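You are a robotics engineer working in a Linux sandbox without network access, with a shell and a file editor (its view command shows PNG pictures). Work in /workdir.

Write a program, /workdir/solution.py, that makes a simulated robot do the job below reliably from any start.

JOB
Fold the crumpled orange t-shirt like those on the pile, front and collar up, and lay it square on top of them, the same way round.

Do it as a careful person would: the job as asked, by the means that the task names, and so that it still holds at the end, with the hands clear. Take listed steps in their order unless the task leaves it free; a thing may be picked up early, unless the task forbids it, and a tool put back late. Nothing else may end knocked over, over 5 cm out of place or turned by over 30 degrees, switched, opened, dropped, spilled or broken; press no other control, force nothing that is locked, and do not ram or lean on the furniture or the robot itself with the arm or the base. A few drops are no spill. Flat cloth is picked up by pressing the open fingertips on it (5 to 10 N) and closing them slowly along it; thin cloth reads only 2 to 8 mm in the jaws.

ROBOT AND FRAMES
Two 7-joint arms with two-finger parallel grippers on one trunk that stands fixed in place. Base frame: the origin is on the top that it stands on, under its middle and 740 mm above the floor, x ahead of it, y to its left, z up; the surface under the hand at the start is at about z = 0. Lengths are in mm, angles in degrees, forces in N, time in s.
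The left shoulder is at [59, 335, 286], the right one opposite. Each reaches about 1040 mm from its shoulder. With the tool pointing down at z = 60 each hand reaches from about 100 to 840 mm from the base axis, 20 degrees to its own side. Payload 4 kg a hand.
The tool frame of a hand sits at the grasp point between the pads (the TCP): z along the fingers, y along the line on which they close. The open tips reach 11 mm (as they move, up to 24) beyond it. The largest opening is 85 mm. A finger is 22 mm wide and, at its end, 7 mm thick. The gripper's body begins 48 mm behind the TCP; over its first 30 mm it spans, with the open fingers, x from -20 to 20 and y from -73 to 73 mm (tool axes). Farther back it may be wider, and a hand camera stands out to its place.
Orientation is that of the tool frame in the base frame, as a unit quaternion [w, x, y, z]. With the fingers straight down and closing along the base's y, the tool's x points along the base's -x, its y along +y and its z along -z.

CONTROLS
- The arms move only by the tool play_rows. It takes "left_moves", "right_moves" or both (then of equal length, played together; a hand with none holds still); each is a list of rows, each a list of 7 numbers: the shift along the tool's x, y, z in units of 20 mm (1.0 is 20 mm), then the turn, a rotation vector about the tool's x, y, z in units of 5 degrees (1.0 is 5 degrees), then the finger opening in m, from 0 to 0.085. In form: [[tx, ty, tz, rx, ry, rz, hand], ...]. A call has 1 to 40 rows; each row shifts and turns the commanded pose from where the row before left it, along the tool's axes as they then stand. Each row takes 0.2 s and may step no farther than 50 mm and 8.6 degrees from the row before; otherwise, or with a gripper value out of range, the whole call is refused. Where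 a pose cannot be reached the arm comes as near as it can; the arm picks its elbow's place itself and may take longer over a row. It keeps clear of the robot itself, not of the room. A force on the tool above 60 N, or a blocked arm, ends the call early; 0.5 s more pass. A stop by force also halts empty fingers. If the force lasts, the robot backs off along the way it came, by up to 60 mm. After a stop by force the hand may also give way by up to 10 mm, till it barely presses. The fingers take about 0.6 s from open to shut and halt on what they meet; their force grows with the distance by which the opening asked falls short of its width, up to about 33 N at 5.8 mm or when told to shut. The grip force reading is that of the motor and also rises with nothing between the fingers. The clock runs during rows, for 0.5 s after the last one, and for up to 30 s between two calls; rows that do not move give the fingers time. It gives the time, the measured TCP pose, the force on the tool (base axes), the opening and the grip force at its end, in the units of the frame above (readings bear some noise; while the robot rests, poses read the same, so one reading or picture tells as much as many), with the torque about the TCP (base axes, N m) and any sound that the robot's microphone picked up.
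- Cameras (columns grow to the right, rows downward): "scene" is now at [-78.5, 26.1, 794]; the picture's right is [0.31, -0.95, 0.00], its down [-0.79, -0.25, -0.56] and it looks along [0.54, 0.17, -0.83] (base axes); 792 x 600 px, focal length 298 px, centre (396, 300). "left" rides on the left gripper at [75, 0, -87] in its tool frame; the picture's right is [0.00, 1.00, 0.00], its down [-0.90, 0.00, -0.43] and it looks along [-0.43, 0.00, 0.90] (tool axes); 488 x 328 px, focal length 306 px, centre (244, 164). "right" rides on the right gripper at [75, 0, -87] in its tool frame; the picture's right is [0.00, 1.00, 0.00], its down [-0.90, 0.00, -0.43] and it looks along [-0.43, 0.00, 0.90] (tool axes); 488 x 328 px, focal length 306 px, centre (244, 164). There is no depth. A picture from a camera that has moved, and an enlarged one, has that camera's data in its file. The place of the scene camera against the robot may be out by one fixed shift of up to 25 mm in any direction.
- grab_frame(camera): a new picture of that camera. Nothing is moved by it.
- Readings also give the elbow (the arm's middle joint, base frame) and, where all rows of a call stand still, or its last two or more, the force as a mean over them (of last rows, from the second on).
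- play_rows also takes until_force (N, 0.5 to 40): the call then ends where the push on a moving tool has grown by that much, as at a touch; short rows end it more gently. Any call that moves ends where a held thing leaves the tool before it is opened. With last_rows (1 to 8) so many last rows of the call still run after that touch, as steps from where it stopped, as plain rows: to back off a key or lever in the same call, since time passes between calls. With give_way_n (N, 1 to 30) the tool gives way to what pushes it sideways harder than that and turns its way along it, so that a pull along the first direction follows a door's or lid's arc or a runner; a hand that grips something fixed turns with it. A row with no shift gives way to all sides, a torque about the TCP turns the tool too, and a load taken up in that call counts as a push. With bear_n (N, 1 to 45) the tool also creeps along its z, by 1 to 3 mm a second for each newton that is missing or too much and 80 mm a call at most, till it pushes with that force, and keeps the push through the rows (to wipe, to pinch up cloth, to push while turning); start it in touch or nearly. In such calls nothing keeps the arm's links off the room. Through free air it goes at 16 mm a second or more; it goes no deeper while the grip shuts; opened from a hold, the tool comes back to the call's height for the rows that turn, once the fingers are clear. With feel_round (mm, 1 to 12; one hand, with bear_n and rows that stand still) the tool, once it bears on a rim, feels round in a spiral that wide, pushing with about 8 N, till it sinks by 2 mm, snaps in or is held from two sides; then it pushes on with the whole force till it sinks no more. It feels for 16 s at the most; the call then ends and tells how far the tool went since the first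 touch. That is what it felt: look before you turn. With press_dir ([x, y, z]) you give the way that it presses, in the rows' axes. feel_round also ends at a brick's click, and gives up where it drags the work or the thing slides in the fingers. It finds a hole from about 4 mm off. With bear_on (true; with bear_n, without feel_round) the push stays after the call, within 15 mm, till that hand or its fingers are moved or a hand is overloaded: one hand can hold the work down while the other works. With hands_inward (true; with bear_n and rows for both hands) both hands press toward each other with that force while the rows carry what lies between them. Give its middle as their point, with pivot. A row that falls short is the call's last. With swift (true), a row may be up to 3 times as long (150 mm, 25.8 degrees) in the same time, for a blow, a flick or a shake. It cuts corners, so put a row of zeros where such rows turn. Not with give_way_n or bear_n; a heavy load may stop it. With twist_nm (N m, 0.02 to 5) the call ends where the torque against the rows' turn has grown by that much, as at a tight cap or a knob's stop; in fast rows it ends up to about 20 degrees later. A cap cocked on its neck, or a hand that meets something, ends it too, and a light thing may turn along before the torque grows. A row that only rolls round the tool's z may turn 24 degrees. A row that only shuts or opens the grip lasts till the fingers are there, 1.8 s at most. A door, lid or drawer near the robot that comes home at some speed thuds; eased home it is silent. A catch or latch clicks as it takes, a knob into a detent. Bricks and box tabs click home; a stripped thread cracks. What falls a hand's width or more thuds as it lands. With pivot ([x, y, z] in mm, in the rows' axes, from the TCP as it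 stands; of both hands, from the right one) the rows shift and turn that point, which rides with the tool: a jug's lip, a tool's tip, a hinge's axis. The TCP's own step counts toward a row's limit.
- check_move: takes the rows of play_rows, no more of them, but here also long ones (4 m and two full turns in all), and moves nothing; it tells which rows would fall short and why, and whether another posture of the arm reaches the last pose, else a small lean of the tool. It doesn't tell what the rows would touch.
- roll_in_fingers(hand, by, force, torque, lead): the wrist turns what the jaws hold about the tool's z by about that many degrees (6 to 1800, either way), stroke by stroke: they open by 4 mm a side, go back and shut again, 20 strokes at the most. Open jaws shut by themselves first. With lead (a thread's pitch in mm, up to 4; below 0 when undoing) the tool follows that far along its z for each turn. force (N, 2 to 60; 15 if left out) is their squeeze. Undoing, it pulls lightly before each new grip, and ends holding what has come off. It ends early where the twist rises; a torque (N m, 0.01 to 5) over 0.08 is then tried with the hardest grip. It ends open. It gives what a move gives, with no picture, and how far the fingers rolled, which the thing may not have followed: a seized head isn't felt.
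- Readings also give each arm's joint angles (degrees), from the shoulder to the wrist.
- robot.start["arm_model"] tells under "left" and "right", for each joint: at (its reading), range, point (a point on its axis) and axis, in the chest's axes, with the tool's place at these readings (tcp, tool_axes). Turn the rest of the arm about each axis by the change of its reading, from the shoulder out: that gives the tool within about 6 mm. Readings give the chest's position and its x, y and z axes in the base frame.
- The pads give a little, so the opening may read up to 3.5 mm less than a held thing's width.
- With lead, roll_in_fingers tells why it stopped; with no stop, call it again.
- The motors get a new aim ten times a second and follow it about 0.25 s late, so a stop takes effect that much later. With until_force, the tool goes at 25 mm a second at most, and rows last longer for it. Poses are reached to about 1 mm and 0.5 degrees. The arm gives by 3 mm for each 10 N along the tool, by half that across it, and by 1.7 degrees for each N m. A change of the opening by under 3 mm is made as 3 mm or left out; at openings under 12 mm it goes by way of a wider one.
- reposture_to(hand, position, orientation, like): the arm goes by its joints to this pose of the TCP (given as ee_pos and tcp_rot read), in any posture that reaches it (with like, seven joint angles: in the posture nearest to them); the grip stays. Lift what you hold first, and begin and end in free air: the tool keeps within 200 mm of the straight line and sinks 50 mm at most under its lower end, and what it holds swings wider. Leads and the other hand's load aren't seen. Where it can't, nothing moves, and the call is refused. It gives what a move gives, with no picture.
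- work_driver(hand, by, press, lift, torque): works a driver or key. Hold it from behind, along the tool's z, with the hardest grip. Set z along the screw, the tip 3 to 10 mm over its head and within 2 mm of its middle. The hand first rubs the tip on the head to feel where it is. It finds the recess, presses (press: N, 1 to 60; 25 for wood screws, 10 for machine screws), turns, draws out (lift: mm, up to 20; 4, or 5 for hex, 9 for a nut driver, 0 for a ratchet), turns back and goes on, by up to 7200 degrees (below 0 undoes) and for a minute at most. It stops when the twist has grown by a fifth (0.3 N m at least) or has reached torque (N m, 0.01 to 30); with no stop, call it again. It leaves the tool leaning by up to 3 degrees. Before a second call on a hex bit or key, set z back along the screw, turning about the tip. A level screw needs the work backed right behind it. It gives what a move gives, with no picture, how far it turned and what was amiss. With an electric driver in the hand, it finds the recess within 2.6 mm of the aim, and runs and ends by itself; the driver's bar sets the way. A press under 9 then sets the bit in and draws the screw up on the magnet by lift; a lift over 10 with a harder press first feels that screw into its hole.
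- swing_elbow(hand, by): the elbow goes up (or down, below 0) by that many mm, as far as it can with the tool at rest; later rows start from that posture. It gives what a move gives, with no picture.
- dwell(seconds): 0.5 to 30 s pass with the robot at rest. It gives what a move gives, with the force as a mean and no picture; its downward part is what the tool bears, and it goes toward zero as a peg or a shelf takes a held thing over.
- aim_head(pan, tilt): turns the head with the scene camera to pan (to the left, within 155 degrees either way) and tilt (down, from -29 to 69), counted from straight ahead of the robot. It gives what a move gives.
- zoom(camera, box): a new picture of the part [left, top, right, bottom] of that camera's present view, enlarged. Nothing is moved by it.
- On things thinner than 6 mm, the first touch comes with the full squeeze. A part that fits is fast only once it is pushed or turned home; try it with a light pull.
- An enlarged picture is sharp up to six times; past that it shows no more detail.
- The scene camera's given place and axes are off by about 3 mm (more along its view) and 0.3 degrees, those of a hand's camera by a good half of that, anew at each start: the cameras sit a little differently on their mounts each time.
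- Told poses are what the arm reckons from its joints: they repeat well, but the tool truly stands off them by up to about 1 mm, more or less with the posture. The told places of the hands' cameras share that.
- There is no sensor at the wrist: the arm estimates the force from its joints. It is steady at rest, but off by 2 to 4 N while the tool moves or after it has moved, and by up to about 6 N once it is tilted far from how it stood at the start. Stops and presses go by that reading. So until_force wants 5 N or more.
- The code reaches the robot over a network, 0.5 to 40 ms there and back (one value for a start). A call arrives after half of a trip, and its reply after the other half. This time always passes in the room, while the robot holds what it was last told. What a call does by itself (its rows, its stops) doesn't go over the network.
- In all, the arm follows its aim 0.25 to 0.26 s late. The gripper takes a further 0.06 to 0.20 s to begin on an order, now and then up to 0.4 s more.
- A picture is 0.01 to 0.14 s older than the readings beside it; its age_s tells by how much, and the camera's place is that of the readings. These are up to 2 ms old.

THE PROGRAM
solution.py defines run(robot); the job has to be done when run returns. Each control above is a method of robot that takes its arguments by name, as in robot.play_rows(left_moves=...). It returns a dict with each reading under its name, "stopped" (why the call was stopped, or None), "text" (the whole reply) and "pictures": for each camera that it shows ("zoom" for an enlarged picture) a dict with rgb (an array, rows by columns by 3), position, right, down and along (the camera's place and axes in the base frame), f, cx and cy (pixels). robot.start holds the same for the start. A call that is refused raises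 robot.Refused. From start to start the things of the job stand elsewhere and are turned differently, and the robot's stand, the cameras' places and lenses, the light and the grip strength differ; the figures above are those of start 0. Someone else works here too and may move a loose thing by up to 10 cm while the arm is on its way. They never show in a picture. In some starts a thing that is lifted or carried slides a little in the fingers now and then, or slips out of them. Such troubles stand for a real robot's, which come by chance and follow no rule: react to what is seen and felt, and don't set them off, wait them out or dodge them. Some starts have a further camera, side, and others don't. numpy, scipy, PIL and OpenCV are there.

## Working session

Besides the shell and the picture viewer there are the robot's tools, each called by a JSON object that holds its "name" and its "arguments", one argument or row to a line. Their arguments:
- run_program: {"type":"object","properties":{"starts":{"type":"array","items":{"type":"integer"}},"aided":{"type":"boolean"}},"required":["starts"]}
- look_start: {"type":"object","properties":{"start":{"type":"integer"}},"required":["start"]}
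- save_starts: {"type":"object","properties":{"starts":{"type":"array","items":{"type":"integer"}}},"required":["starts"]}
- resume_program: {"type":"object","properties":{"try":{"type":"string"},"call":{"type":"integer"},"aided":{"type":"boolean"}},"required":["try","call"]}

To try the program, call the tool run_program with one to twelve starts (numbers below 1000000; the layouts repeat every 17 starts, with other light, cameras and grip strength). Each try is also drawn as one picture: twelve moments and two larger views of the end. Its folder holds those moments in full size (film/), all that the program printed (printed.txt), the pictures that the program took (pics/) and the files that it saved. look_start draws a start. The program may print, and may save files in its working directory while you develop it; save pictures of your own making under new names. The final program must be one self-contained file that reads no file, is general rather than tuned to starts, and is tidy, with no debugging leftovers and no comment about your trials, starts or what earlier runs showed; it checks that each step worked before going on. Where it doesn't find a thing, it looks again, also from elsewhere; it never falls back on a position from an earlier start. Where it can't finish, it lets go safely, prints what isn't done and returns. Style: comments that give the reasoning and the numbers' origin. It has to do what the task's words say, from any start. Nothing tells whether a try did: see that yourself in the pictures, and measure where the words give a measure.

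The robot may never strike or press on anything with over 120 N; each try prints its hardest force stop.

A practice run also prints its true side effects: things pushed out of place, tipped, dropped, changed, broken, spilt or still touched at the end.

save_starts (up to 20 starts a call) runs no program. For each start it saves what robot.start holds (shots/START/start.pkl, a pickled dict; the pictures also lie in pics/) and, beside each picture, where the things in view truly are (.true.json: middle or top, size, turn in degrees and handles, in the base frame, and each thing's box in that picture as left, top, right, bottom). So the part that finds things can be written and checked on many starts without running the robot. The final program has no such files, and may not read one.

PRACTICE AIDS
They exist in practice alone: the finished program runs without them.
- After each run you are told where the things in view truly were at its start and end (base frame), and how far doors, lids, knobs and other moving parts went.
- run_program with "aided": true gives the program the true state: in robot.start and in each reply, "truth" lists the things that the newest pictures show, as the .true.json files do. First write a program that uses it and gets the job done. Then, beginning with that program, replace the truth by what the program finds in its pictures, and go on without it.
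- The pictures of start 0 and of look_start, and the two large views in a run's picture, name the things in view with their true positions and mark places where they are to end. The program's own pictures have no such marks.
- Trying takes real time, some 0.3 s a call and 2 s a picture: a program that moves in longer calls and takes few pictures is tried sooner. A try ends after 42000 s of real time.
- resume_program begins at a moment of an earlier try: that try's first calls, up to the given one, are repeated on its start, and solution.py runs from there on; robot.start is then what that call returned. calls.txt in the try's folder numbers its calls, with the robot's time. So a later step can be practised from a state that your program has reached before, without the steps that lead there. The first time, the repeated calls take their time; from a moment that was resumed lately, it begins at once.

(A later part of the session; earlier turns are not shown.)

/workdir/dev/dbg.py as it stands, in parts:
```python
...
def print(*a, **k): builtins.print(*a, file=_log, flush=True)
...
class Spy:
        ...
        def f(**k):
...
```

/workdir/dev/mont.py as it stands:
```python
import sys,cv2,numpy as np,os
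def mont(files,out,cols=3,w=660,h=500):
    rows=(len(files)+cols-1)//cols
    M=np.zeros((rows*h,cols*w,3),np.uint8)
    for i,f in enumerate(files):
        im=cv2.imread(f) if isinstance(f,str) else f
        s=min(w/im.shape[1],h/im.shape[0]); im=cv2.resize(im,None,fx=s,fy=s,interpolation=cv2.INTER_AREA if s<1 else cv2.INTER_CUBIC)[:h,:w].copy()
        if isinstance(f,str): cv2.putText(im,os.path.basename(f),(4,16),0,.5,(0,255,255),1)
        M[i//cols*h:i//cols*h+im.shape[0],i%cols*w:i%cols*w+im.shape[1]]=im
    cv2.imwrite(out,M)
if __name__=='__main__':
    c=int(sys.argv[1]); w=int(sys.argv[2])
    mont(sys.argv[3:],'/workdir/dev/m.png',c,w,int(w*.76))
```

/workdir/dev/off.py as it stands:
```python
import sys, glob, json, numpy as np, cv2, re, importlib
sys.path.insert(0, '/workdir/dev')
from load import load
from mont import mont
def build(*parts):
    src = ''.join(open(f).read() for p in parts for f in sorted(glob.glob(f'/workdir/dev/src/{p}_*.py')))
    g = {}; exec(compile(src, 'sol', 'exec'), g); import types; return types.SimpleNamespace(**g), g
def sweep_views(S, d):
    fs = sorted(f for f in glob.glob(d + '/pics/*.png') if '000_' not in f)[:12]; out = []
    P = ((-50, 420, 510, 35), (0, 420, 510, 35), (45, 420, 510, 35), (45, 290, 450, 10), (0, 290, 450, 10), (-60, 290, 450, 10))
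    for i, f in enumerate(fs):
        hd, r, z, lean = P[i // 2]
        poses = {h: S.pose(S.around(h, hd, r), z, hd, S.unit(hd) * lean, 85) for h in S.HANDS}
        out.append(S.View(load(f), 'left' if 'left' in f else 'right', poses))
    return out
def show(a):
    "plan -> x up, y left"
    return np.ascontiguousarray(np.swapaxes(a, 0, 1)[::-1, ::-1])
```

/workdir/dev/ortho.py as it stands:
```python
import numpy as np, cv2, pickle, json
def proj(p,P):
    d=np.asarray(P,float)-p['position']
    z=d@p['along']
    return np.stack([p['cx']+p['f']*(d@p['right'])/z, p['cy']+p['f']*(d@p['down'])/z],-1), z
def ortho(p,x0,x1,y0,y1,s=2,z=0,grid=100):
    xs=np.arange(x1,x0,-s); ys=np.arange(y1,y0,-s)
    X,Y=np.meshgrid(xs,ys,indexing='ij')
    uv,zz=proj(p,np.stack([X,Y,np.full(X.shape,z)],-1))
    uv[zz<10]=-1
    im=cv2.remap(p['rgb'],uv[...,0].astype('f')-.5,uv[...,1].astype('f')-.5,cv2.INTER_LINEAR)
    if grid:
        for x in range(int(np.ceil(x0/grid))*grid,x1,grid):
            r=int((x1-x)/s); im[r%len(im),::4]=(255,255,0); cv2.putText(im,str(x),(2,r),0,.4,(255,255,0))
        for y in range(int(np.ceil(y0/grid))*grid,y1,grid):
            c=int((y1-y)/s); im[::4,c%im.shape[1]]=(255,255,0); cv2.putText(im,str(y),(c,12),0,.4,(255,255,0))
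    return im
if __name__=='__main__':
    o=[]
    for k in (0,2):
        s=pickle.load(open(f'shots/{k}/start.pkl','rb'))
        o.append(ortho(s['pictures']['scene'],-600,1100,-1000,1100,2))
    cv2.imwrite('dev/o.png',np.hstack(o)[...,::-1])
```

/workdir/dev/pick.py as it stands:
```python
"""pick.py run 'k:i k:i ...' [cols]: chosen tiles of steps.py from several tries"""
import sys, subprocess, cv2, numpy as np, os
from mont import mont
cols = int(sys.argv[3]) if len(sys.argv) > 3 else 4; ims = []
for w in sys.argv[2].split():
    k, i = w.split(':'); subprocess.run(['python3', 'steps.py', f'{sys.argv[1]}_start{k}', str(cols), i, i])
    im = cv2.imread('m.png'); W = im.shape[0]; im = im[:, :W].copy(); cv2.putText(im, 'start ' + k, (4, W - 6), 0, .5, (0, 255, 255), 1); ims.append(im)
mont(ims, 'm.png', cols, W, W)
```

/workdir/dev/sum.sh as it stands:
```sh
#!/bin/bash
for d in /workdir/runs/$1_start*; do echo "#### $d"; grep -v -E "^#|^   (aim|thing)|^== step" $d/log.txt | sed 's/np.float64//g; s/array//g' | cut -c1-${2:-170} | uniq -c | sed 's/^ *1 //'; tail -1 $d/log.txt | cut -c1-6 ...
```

View /workdir/dev/m.png

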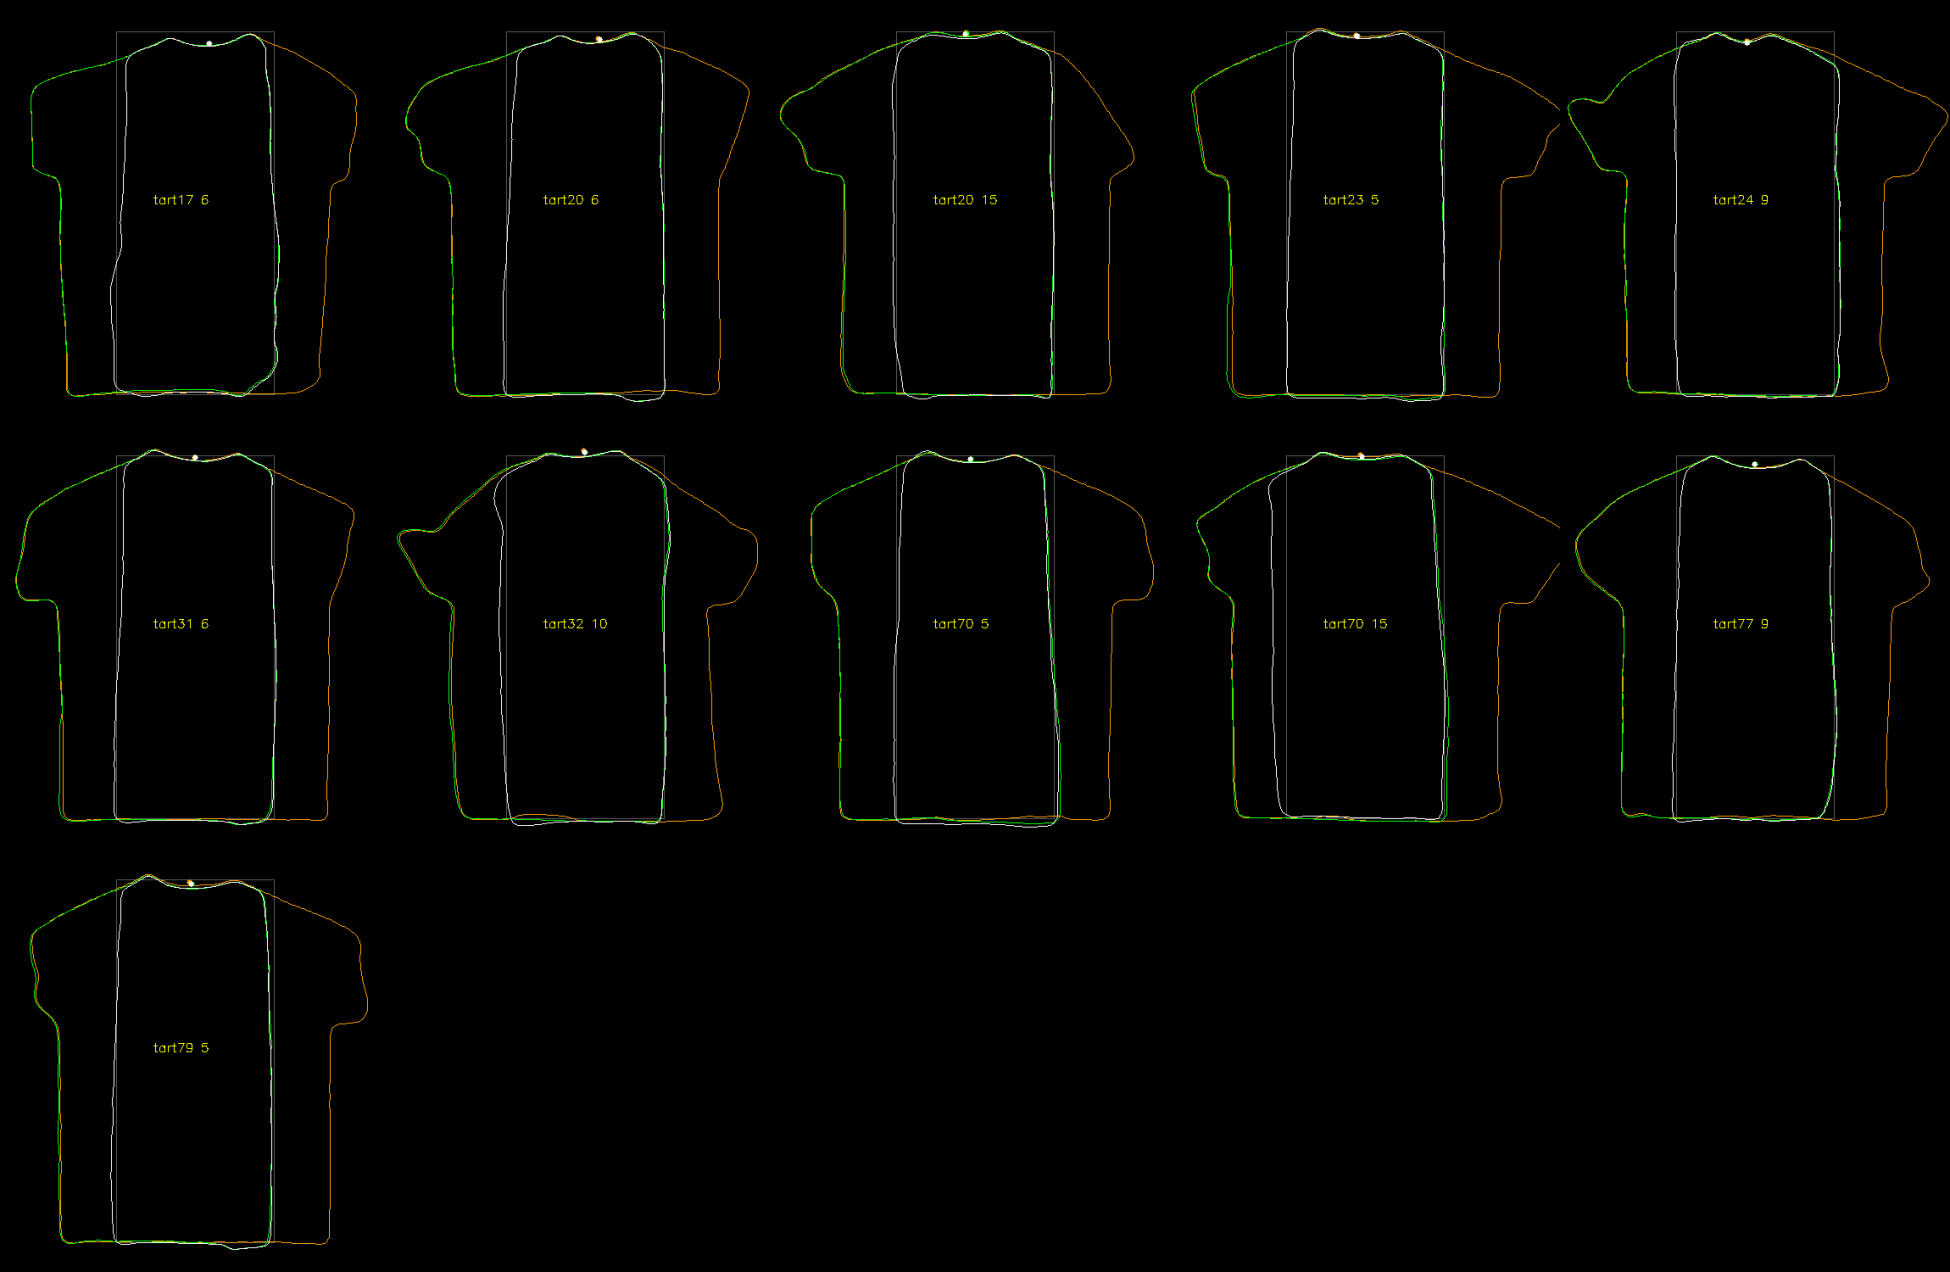

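```bash
cd /workdir/dev; python3 steps.py 025_start4 6; cp m.png m1.png; python3 steps.py 025_start18 6; cp m.png m2.png; grep -E "^== step|^-- do|hem \[|hem None|fit \[|handy|too hard" ../runs/025_start18/log.txt | sed 's/array//g; s/np.float64//g; s/things.*\] \[/[/' | cut -c1-100 | tr '\n' ' ' | sed 's/== step/\n/g'; echo; grep -E "^== step|^-- do|hem \[|hem None|fit \[|handy|too hard" ../runs/025_start4/log.txt | sed 's/array//g; s/np.float64//g; s/things.*\] \[/[/' | cut -c1-100 | tr '\n' ' ' | sed 's/== step/\n/g'
```

```text
 after call 31 ['drop']    hem None -- do ['heap'] t=74.1 rating 0.4 
 after call 40 ['heap']    hem None print -- do ['tip'] t=102.6 rating 1.1 
 after call 56 ['heap', 'tip']    hem None -- do ['spread'] t=127.5 rating 0.4 
 after call 68 ['heap', 'tip', 'spread']    hem None -- do ['spread'] t=156.7 rating 0.5 
 after call 82 ['tip', 'spread', 'spread']    hem None -- do ['spread'] t=189.4 rating 0.5 
 after call 97 ['spread', 'spread', 'spread']    hem [([ 151.,  316., -109.]), (155.0)] print    fit [([ 150.,  330., -108.]), np.float32(39.0)] print -- do ['hem'] t=226.2 rating 149.6    (too hard) -- do ['hem'] t=226.2 rating 149.6    (too hard) -- do ['hem'] t=226.2 rating 5.5 
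 after call 111 ['spread', 'spread', 'hem']    hem [([245.,  13., -31.]), (150.0)] print    fit [([244.,  -7., -26.]), np.float32(22.0)] print -- do ['turn'] t=257.5 rating 0.6 
 after call 126 ['spread', 'hem', 'turn']    hem [([223., 109., -22.]), (148.0)]    fit [([236., 105., -23.]), np.float32(38.0)] -- do ['hem'] t=287.6 rating 9.4    (too hard) -- do ['hem'] t=287.6 rating 9.4    (too hard) -- do ['hem'] t=287.6 rating 2.0 
 after call 141 ['hem', 'turn', 'hem']    hem [([259.,  20., -33.]), (151.0)] print    fit [([252.,   5., -32.]), np.float32(17.0)] print -- do ['turn'] t=330.1 rating 0.7 
 after call 155 ['turn', 'hem', 'turn']    hem [([237., 104., -20.]), (152.0)] print    fit [([233.,  91., -21.]), np.float32(39.0)] print -- do ['hem'] t=357.0 rating 2.0 
 after call 168 ['hem', 'turn', 'hem']    hem [([265.,  30., -37.]), (153.0)]    fit [([259.,  29., -37.]), np.float32(28.0)] -- do ['turn'] t=396.9 rating 0.6 
 after call 183 ['turn', 'hem', 'turn']    hem [([235., 106., -16.]), (146.0)] print    fit [([251.,  97., -17.]), np.float32(37.0)] print -- do ['hem'] t=424.4 rating 1.9 
 after call 198 ['hem', 'turn', 'hem']    hem [([247.,  18., -32.]), (151.0)]    fit [([243.,  16., -32.]), np.float32(24.0)] -- do ['hem'] t=466.1 rating 2.0 
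 after call 213 ['turn', 'hem', 'hem']    hem [([262.,  32., -34.]), (156.0)]    fit [([261.,  31., -34.]), np.float32(23.0)] -- do ['hem'] t=498.9 rating 2.0 
 after call 225 ['hem', 'hem', 'hem']    hem [([264.,  31., -33.]), (157.0)]    fit [([263.,  29., -33.]), np.float32(21.0)] -- do ['hem'] t=528.5 rating 2.0 
 after call 237 ['hem', 'hem', 'hem']    hem [([260.,  21., -33.]), (158.0)]    fit [([259.,  19., -32.]), np.float32(20.0)] -- do ['hem'] t=557.4 rating 2.1 
 after call 249 ['hem', 'hem', 'hem']    hem [([259.,  20., -32.]), (156.0)]    fit [([257.,  18., -30.]), np.float32(24.0)] -- do ['hem'] t=582.9 rating 2.1 
 after call 261 ['hem', 'hem', 'hem']    hem [([254.,  15., -32.]), (157.0)]    fit [([252.,  11., -30.]), np.float32(23.0)] -- do ['hem'] t=610.4 rating 2.1 
 after call 273 ['hem', 'hem', 'hem']    hem [([259.,  17., -31.]), (158.0)]    fit [([257.,  12., -29.]), np.float32(23.0)] -- do ['hem'] t=640.1 rating 2.1 
 after call 286 ['hem', 'hem', 'hem']    hem [([262.,  22., -32.]), (158.0)] -- do ['spread'] t=669.2 rating 0.4 

 after call 31 ['drop']    hem None -- do ['heap'] t=76.0 rating 0.4 
 after call 40 ['heap']    hem None print -- do ['tip'] t=105.8 rating 0.7 
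 after call 56 ['heap', 'tip']    hem None -- do ['spread'] t=134.6 rating 0.4 
 after call 68 ['heap', 'tip', 'spread']    hem None -- do ['spread'] t=162.2 rating 0.5 
 after call 81 ['tip', 'spread', 'spread']    hem [([229.,  93., -15.]), (146.0)] print    fit [([234.,  64., -24.]), np.float32(55.0)] print -- do ['hem'] t=193.9 rating 1.8 
 after call 96 ['spread', 'spread', 'hem']    hem [([260.,  19., -35.]), (151.0)]    fit [([258.,  29., -37.]), np.float32(48.0)] -- do ['spread'] t=242.9 rating 0.4 
 after call 113 ['spread', 'hem', 'spread']    hem [([236., 116., -10.]), (152.0)]    fit [([228., 100.,  -6.]), np.float32(68.0)] -- do ['hem'] t=272.1 rating 7.8    (too hard) -- do ['hem'] t=272.1 rating 7.8 
 after call 128 ['hem', 'spread', 'hem']    hem [([271.,  23., -30.]), (153.0)] print    fit [([271.,  22., -29.]), np.float32(38.0)] print -- do ['spread'] t=315.7 rating 0.4 
 after call 142 ['spread', 'hem', 'spread']    hem [([222., 117., -12.]), (157.0)]    fit [([218.,  97.,  -7.]), np.float32(36.0)] -- do ['hem'] t=348.5 rating 30.2    (too hard) -- do ['hem'] t=348.5 rating 30.2    (too hard) -- do ['hem'] t=348.5 rating 1.8 
 after call 165 ['hem', 'spread', 'hem']    hem [([272.,  28., -30.]), (157.0)]    fit [([264.,  19., -34.]), np.float32(32.0)] -- do ['spread'] t=396.0 rating 0.4 
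 after call 182 ['spread', 'hem', 'spread']    hem [([242., 119.,  -3.]), (134.0)]    fit [([218., 108.,   1.]), np.float32(80.0)] -- do ['hem'] t=424.0 rating 5.4    (too hard) -- do ['hem'] t=424.0 rating 5.4 
 after call 197 ['hem', 'spread', 'hem']    hem [([270.,  35., -35.]), (155.0)] print    fit [([267.,  27., -33.]), np.float32(31.0)] print -- do ['spread'] t=463.2 rating 0.4 
 after call 211 ['spread', 'hem', 'spread']    hem [([221.,  89., -10.]), (155.0)]    fit [([218.,  80.,  -9.]), np.float32(34.0)] -- do ['hem'] t=495.3 rating 5.5    (too hard) -- do ['hem'] t=495.3 rating 5.5 
 after call 226 ['hem', 'spread', 'hem']    hem [([268.,  24., -31.]), (152.0)] print    fit [([263.,  20., -31.]), np.float32(43.0)] print -- do ['heap'] t=528.6 rating 0.4 
 after call 238 ['heap']    hem None -- do ['tip'] t=562.1 rating 0.5 
 after call 254 ['heap', 'tip']    hem None -- do ['spread'] t=595.2 rating 0.5 
 after call 268 ['heap', 'tip', 'spread']    hem [([328., 412., 144.]), (157.0)]    fit [([342., 425., 137.]), np.float32(59.0)] -- do ['hem'] t=627.0 rating 230.0    (too hard) -- do ['hem'] t=627.0 rating 230.0    (too hard) -- do ['hem'] t=627.0 rating 114.4    (too hard) -- do ['hem'] t=627.0 rating 230.0    (too hard) -- do ['hem'] t=627.0 rating 114.4    (too hard) -- do ['spread'] t=627.0 rating 1.8 
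 after call 286 ['tip', 'spread', 'spread']    hem [([ 113.,  303., -109.]), (148.0)]    fit [([ 111.,  310., -108.]), np.float32(57.0)] -- do ['hem'] t=661.7 rating 12.0    (too hard) -- do ['hem'] t=661.7 rating 12.0    (too hard) -- do ['hem'] t=661.7 rating 138.2    (too hard) -- do ['hem'] t=661.7 rating 12.0 
```

View /workdir/dev/m1.png

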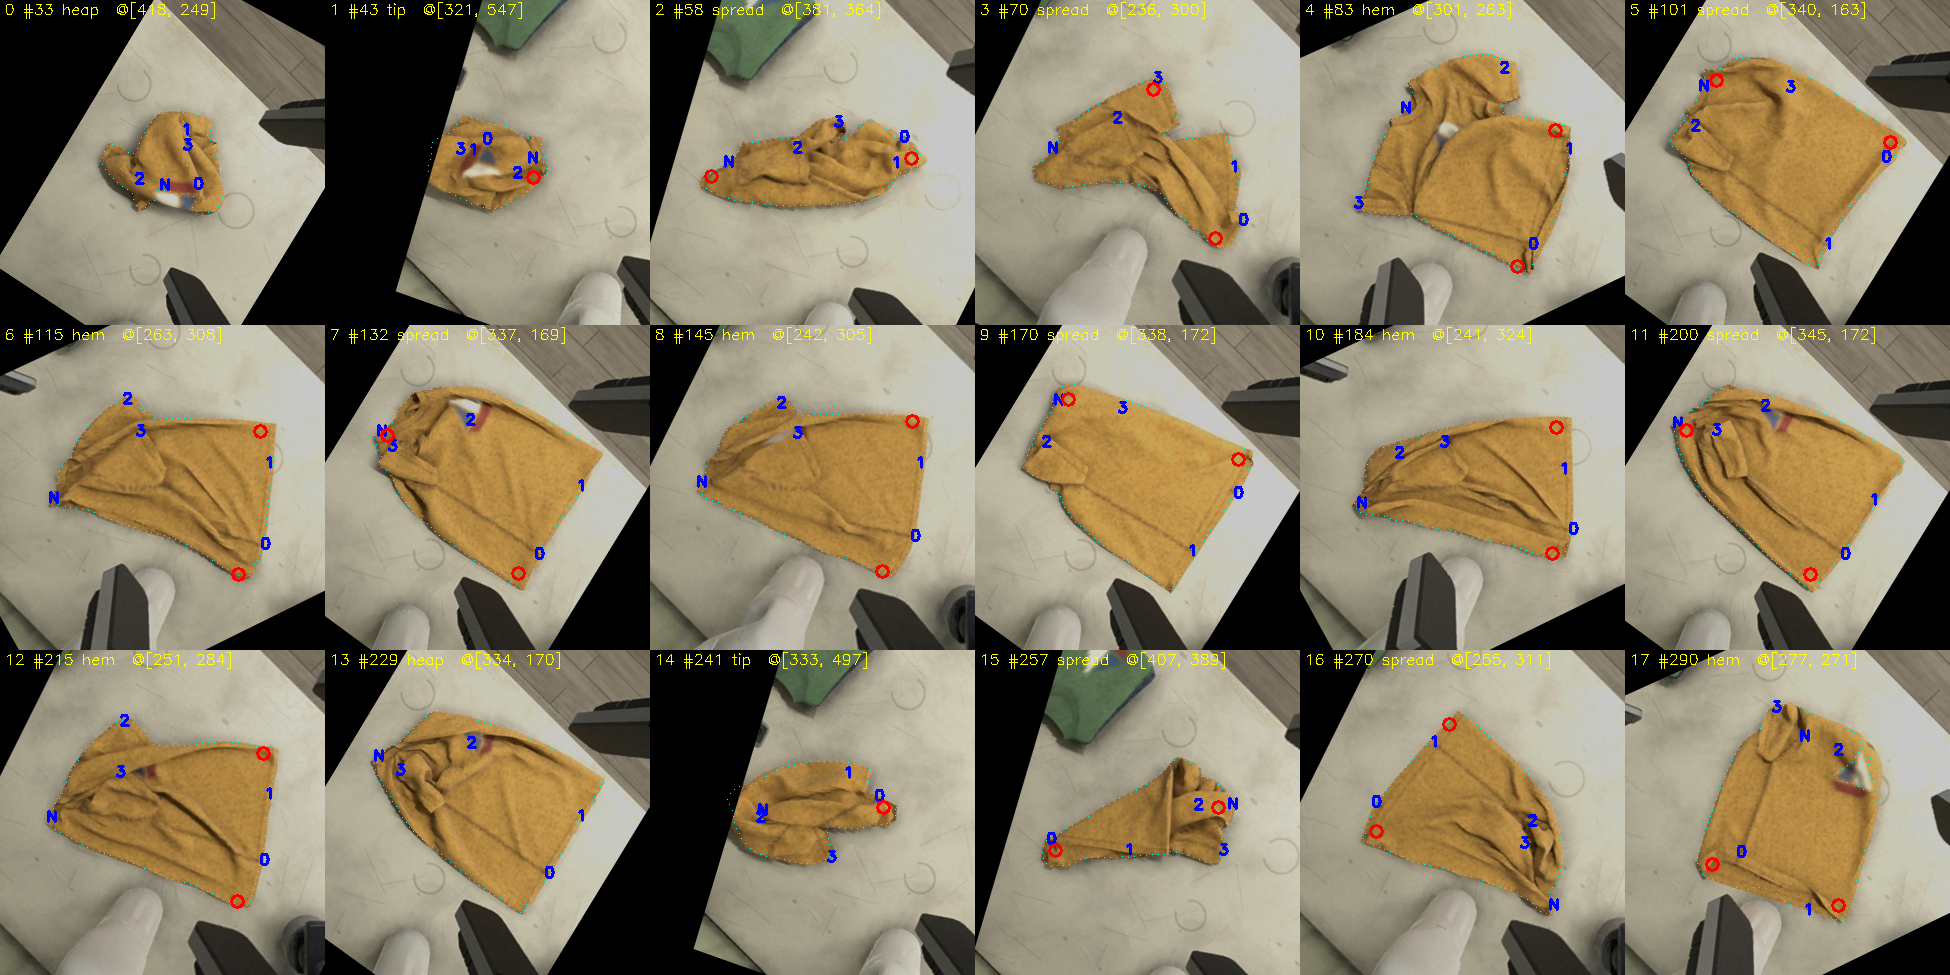

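View /workdir/dev/m2.png

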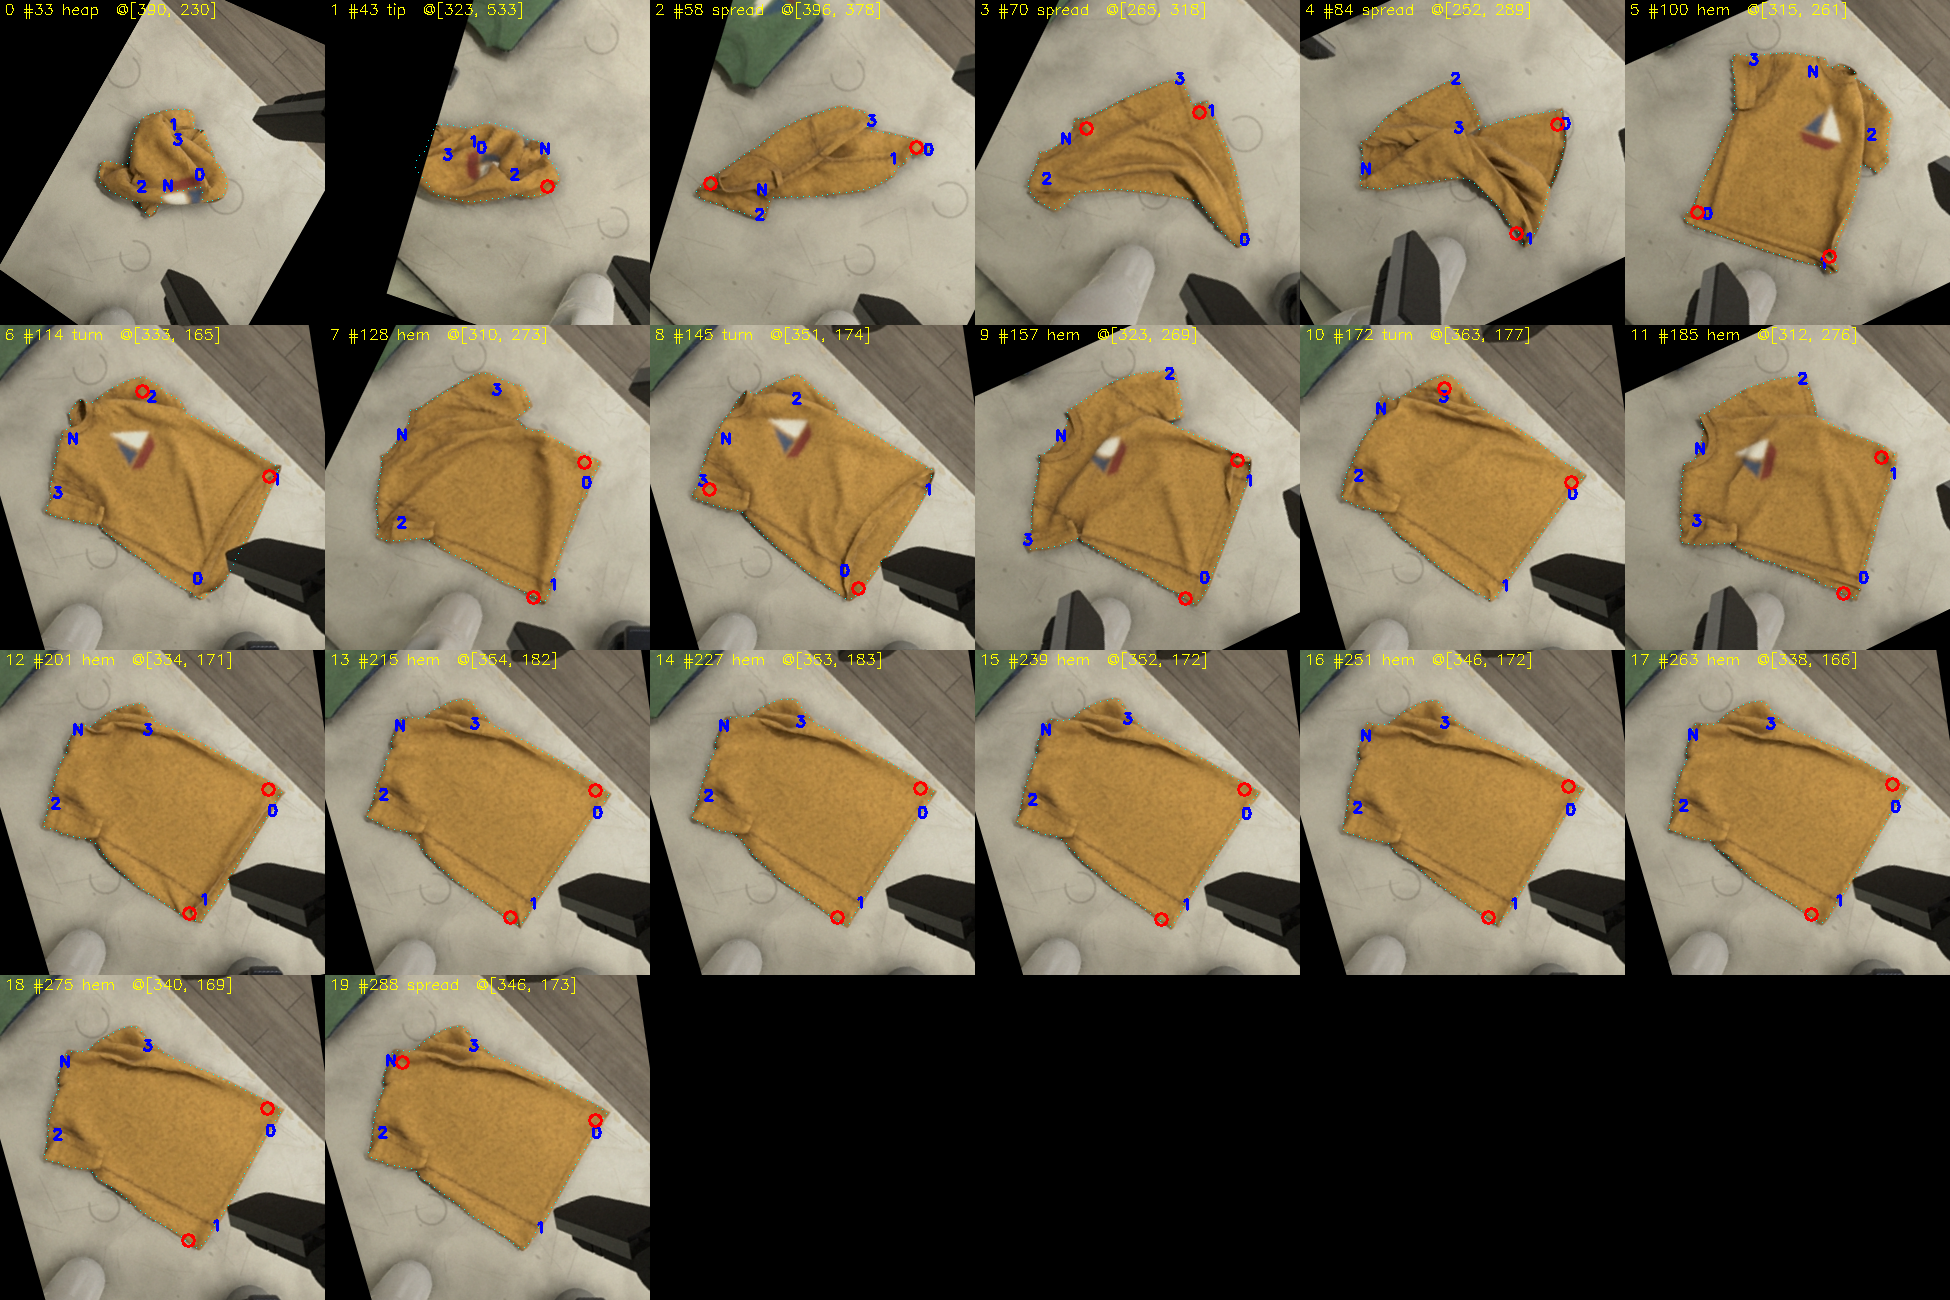

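```bash
cd /workdir/dev; ls ../runs | sed 's/_.*//' | uniq | tr '\n' ' '; python3 - <<'E'
import re, glob
for d in sorted(glob.glob('/workdir/runs/02[1235]_start*')):
    try: L=open(d+'/log.txt').read().split('== step after call ')[1:]
    except: continue
    out=''
    for b in L:
        done=re.findall(r"'(\w+)'", b.split('\n')[0]); f=re.search(r'hem \[array.*\n.*fit \[.*?float32\((.*?)\)\]( print)?', b)
        do=(re.findall(r'-- do ..(\w+)',b) or ['-'])[-1]
        out+=(f"[{float(f[1]):.0f}{'p' if f[2] else ''}]" if f else '')+{'heap':'H','tip':'t','spread':'s','hem':'hem','turn':'TURN','side':'F','tow':'w','half':'2','stack':'S','-':'-'}[do]+('!' if 'Trying' in b else '')+' '
    print(d[14:], out)
E
```

```text
003 004 005 009 010 011 012 013 014 015 016 017 018 019 020 021 022 023 024 025 021_start0 H t s [115]hem [6p]hem s s [112]hem [10]F F w 2 H t s s [139]hem [21]hem 
021_start1 H t s s [105]hem [13]F F H t s [176]hem! [132]H t s s [114]hem 
021_start11 H t s s [124]hem [7p]hem! [284]hem s [14]TURN [31p]hem [7]F F H t s s [116]hem [8p]hem! 
021_start14 H t s s [107]hem [7p]hem s s [114]hem [11]F F w 2 H t s 
021_start19 H t s s [111]hem [6]F F 2 S - 
021_start2 H t s s [113]hem [7]F F 2 S! S! S! H t s [120p]hem [7p]hem! H 
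021_start21 H t s s s [115]hem! H t s s [109]hem [7]F F H t s s 
021_start29 H t s [109]hem [11]F F w 2 H t s s s [149]hem [8p]hem! H t s [184]hem 
021_start3 H t s s [118]hem [9]F F w H t s s H t s s [12]TURN 
021_start5 H t s s [111]hem [9p]hem s [35]hem [11]F F w 2 S! -! H 
021_start6 H t s s [106]hem [8]hem [6]F F w 2 S! -! -! -! -! -! -! 
021_start9 
022_start0 H t s s s [109]hem [9]F F w 2! 2! H t s 
022_start1 H t s s s [121]hem [12]F F w 2! 2! 2! H! H t 
022_start11 H t s s s [100]hem [6]F F 2 S - 
022_start14 H t s s [108]hem [8p]hem [11]F F w H! 2 S - 
022_start19 H t s s [117]hem [8]F F 2 S - 
022_start2 H t s s [109]hem [8]F F 2! 2 S - 
022_start21 H t s [99]hem [39]s s [90]hem [7p]hem [7]F F w! w 2 
022_start29 H t s s [28p]s [143]hem [7p]hem [9]F F w 2 -! S 
022_start3 H t s [121]hem [7p]hem [4]F F w 2! 2! 2! H t s s s 
022_start5 H t s s [99]hem [8p]hem [7]F F w 2 H t s s 
022_start6 H t s s [130]hem [7p]hem [7]F F w 2! 2! 2 H t s 
022_start9 H -! t s s [92p]hem [5p]TURN [6p]hem [8]F F 2 S - 
023_start0 H t s s [107]hem [8]F F w 2! 2 H t s s s s s s 
023_start1 H t s s [62p]hem [10]F F w 2! 2! H t s s s s s s [125]hem 
023_start10 H t s [96]hem [40]s s [118]hem [11]F F w 2! H [303]hem s [107]hem [7]F F w 
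023_start13 H t s s [87p]hem [9]F F w 2 S - 
023_start15 H t s s s [18p]s [121]hem [9p]hem [6]F F w 2 H t s! s s s 
023_start16 H t s [86]hem s s [29]hem [49]s [51]hem [31]s s [107]hem [10]F F w 2! 2! 2! H 
023_start28 H t s s [119]hem [6]F F 2! H t s s [68p]s s [122]hem [6]F F 2 
023_start3 H t s [111]hem [7]F F w 2 H t! t s s [19p]s [143]hem [11p]hem [10]F F w 
023_start6 H t s s s [122]hem [9p]hem [9]F F w 2! 2! 2! H t s [89]hem [20]TURN [11]hem 
023_start7 H t s s [14]hem [9]F F w 2 S H t s s [50p]hem [47p]s s 
023_start8 H t s s [102]hem [6p]hem [7]F F w 2! 2! 2! H t s s s s 
023_start9 H t s s [37]hem [10p]TURN [26p]hem [11]F F 2 H t s s! H t 
025_start12 H t s! -! -! -! -! -! -! -! -! 
025_start17 H t s s [94]hem [16p]hem [14]F F w 2 S H t s s [96]hem [11p]hem [9]F F 
025_start18 H t s s s [39p]hem [22p]TURN [38]hem [17p]TURN [39p]hem [28]TURN [37p]hem [24]hem [23]hem [21]hem [20]hem [24]hem [23]hem [23]hem s 
025_start20 H t s s [71]hem [11p]hem [7]F F w 2 H [279]hem s [59]s [106]hem [9]F F w 2 H t 
025_start23 H [250]hem s [106]hem [7p]hem [8]F F w 2 -! S - 
025_start24 H t s s! H t s s [121]hem [12]F F w 2 S! H t s s s [100]s s 
025_start31 H t s s [115]hem [6p]hem [8]F F w 2 -! S - 
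025_start32 H t s s [88]hem s s s s [107]hem [13]F F w 2 H t s s [114]hem [6p]hem 
025_start4 H t s s [55p]hem [48]s [68]hem [38p]s [36]hem [32]s [80]hem [31p]s [34]hem [43p]H t s [59]s [57]hem 
025_start70 H t s s [115]hem [8]F F 2 S H t s s [105]hem [7p]hem [9]F F 2 S - 
025_start77 H H t s s [62]hem [37]s s [126]hem [6]F F 2 S H t s s [147]hem [4p]hem 
025_start79 H t s s [116]hem [7]F F 2 S - 
```

```bash
cd /workdir/dev; SZ=560 python3 pick.py 025 "17:4 17:5 17:6 20:4 20:5 20:6 23:3 23:4 23:5 31:4 31:5 31:6 70:13 70:14 70:15 17:15 17:16 17:17 24:7 24:8 24:9 32:8 32:9 32:10" 6
```

```text
(no output)
```

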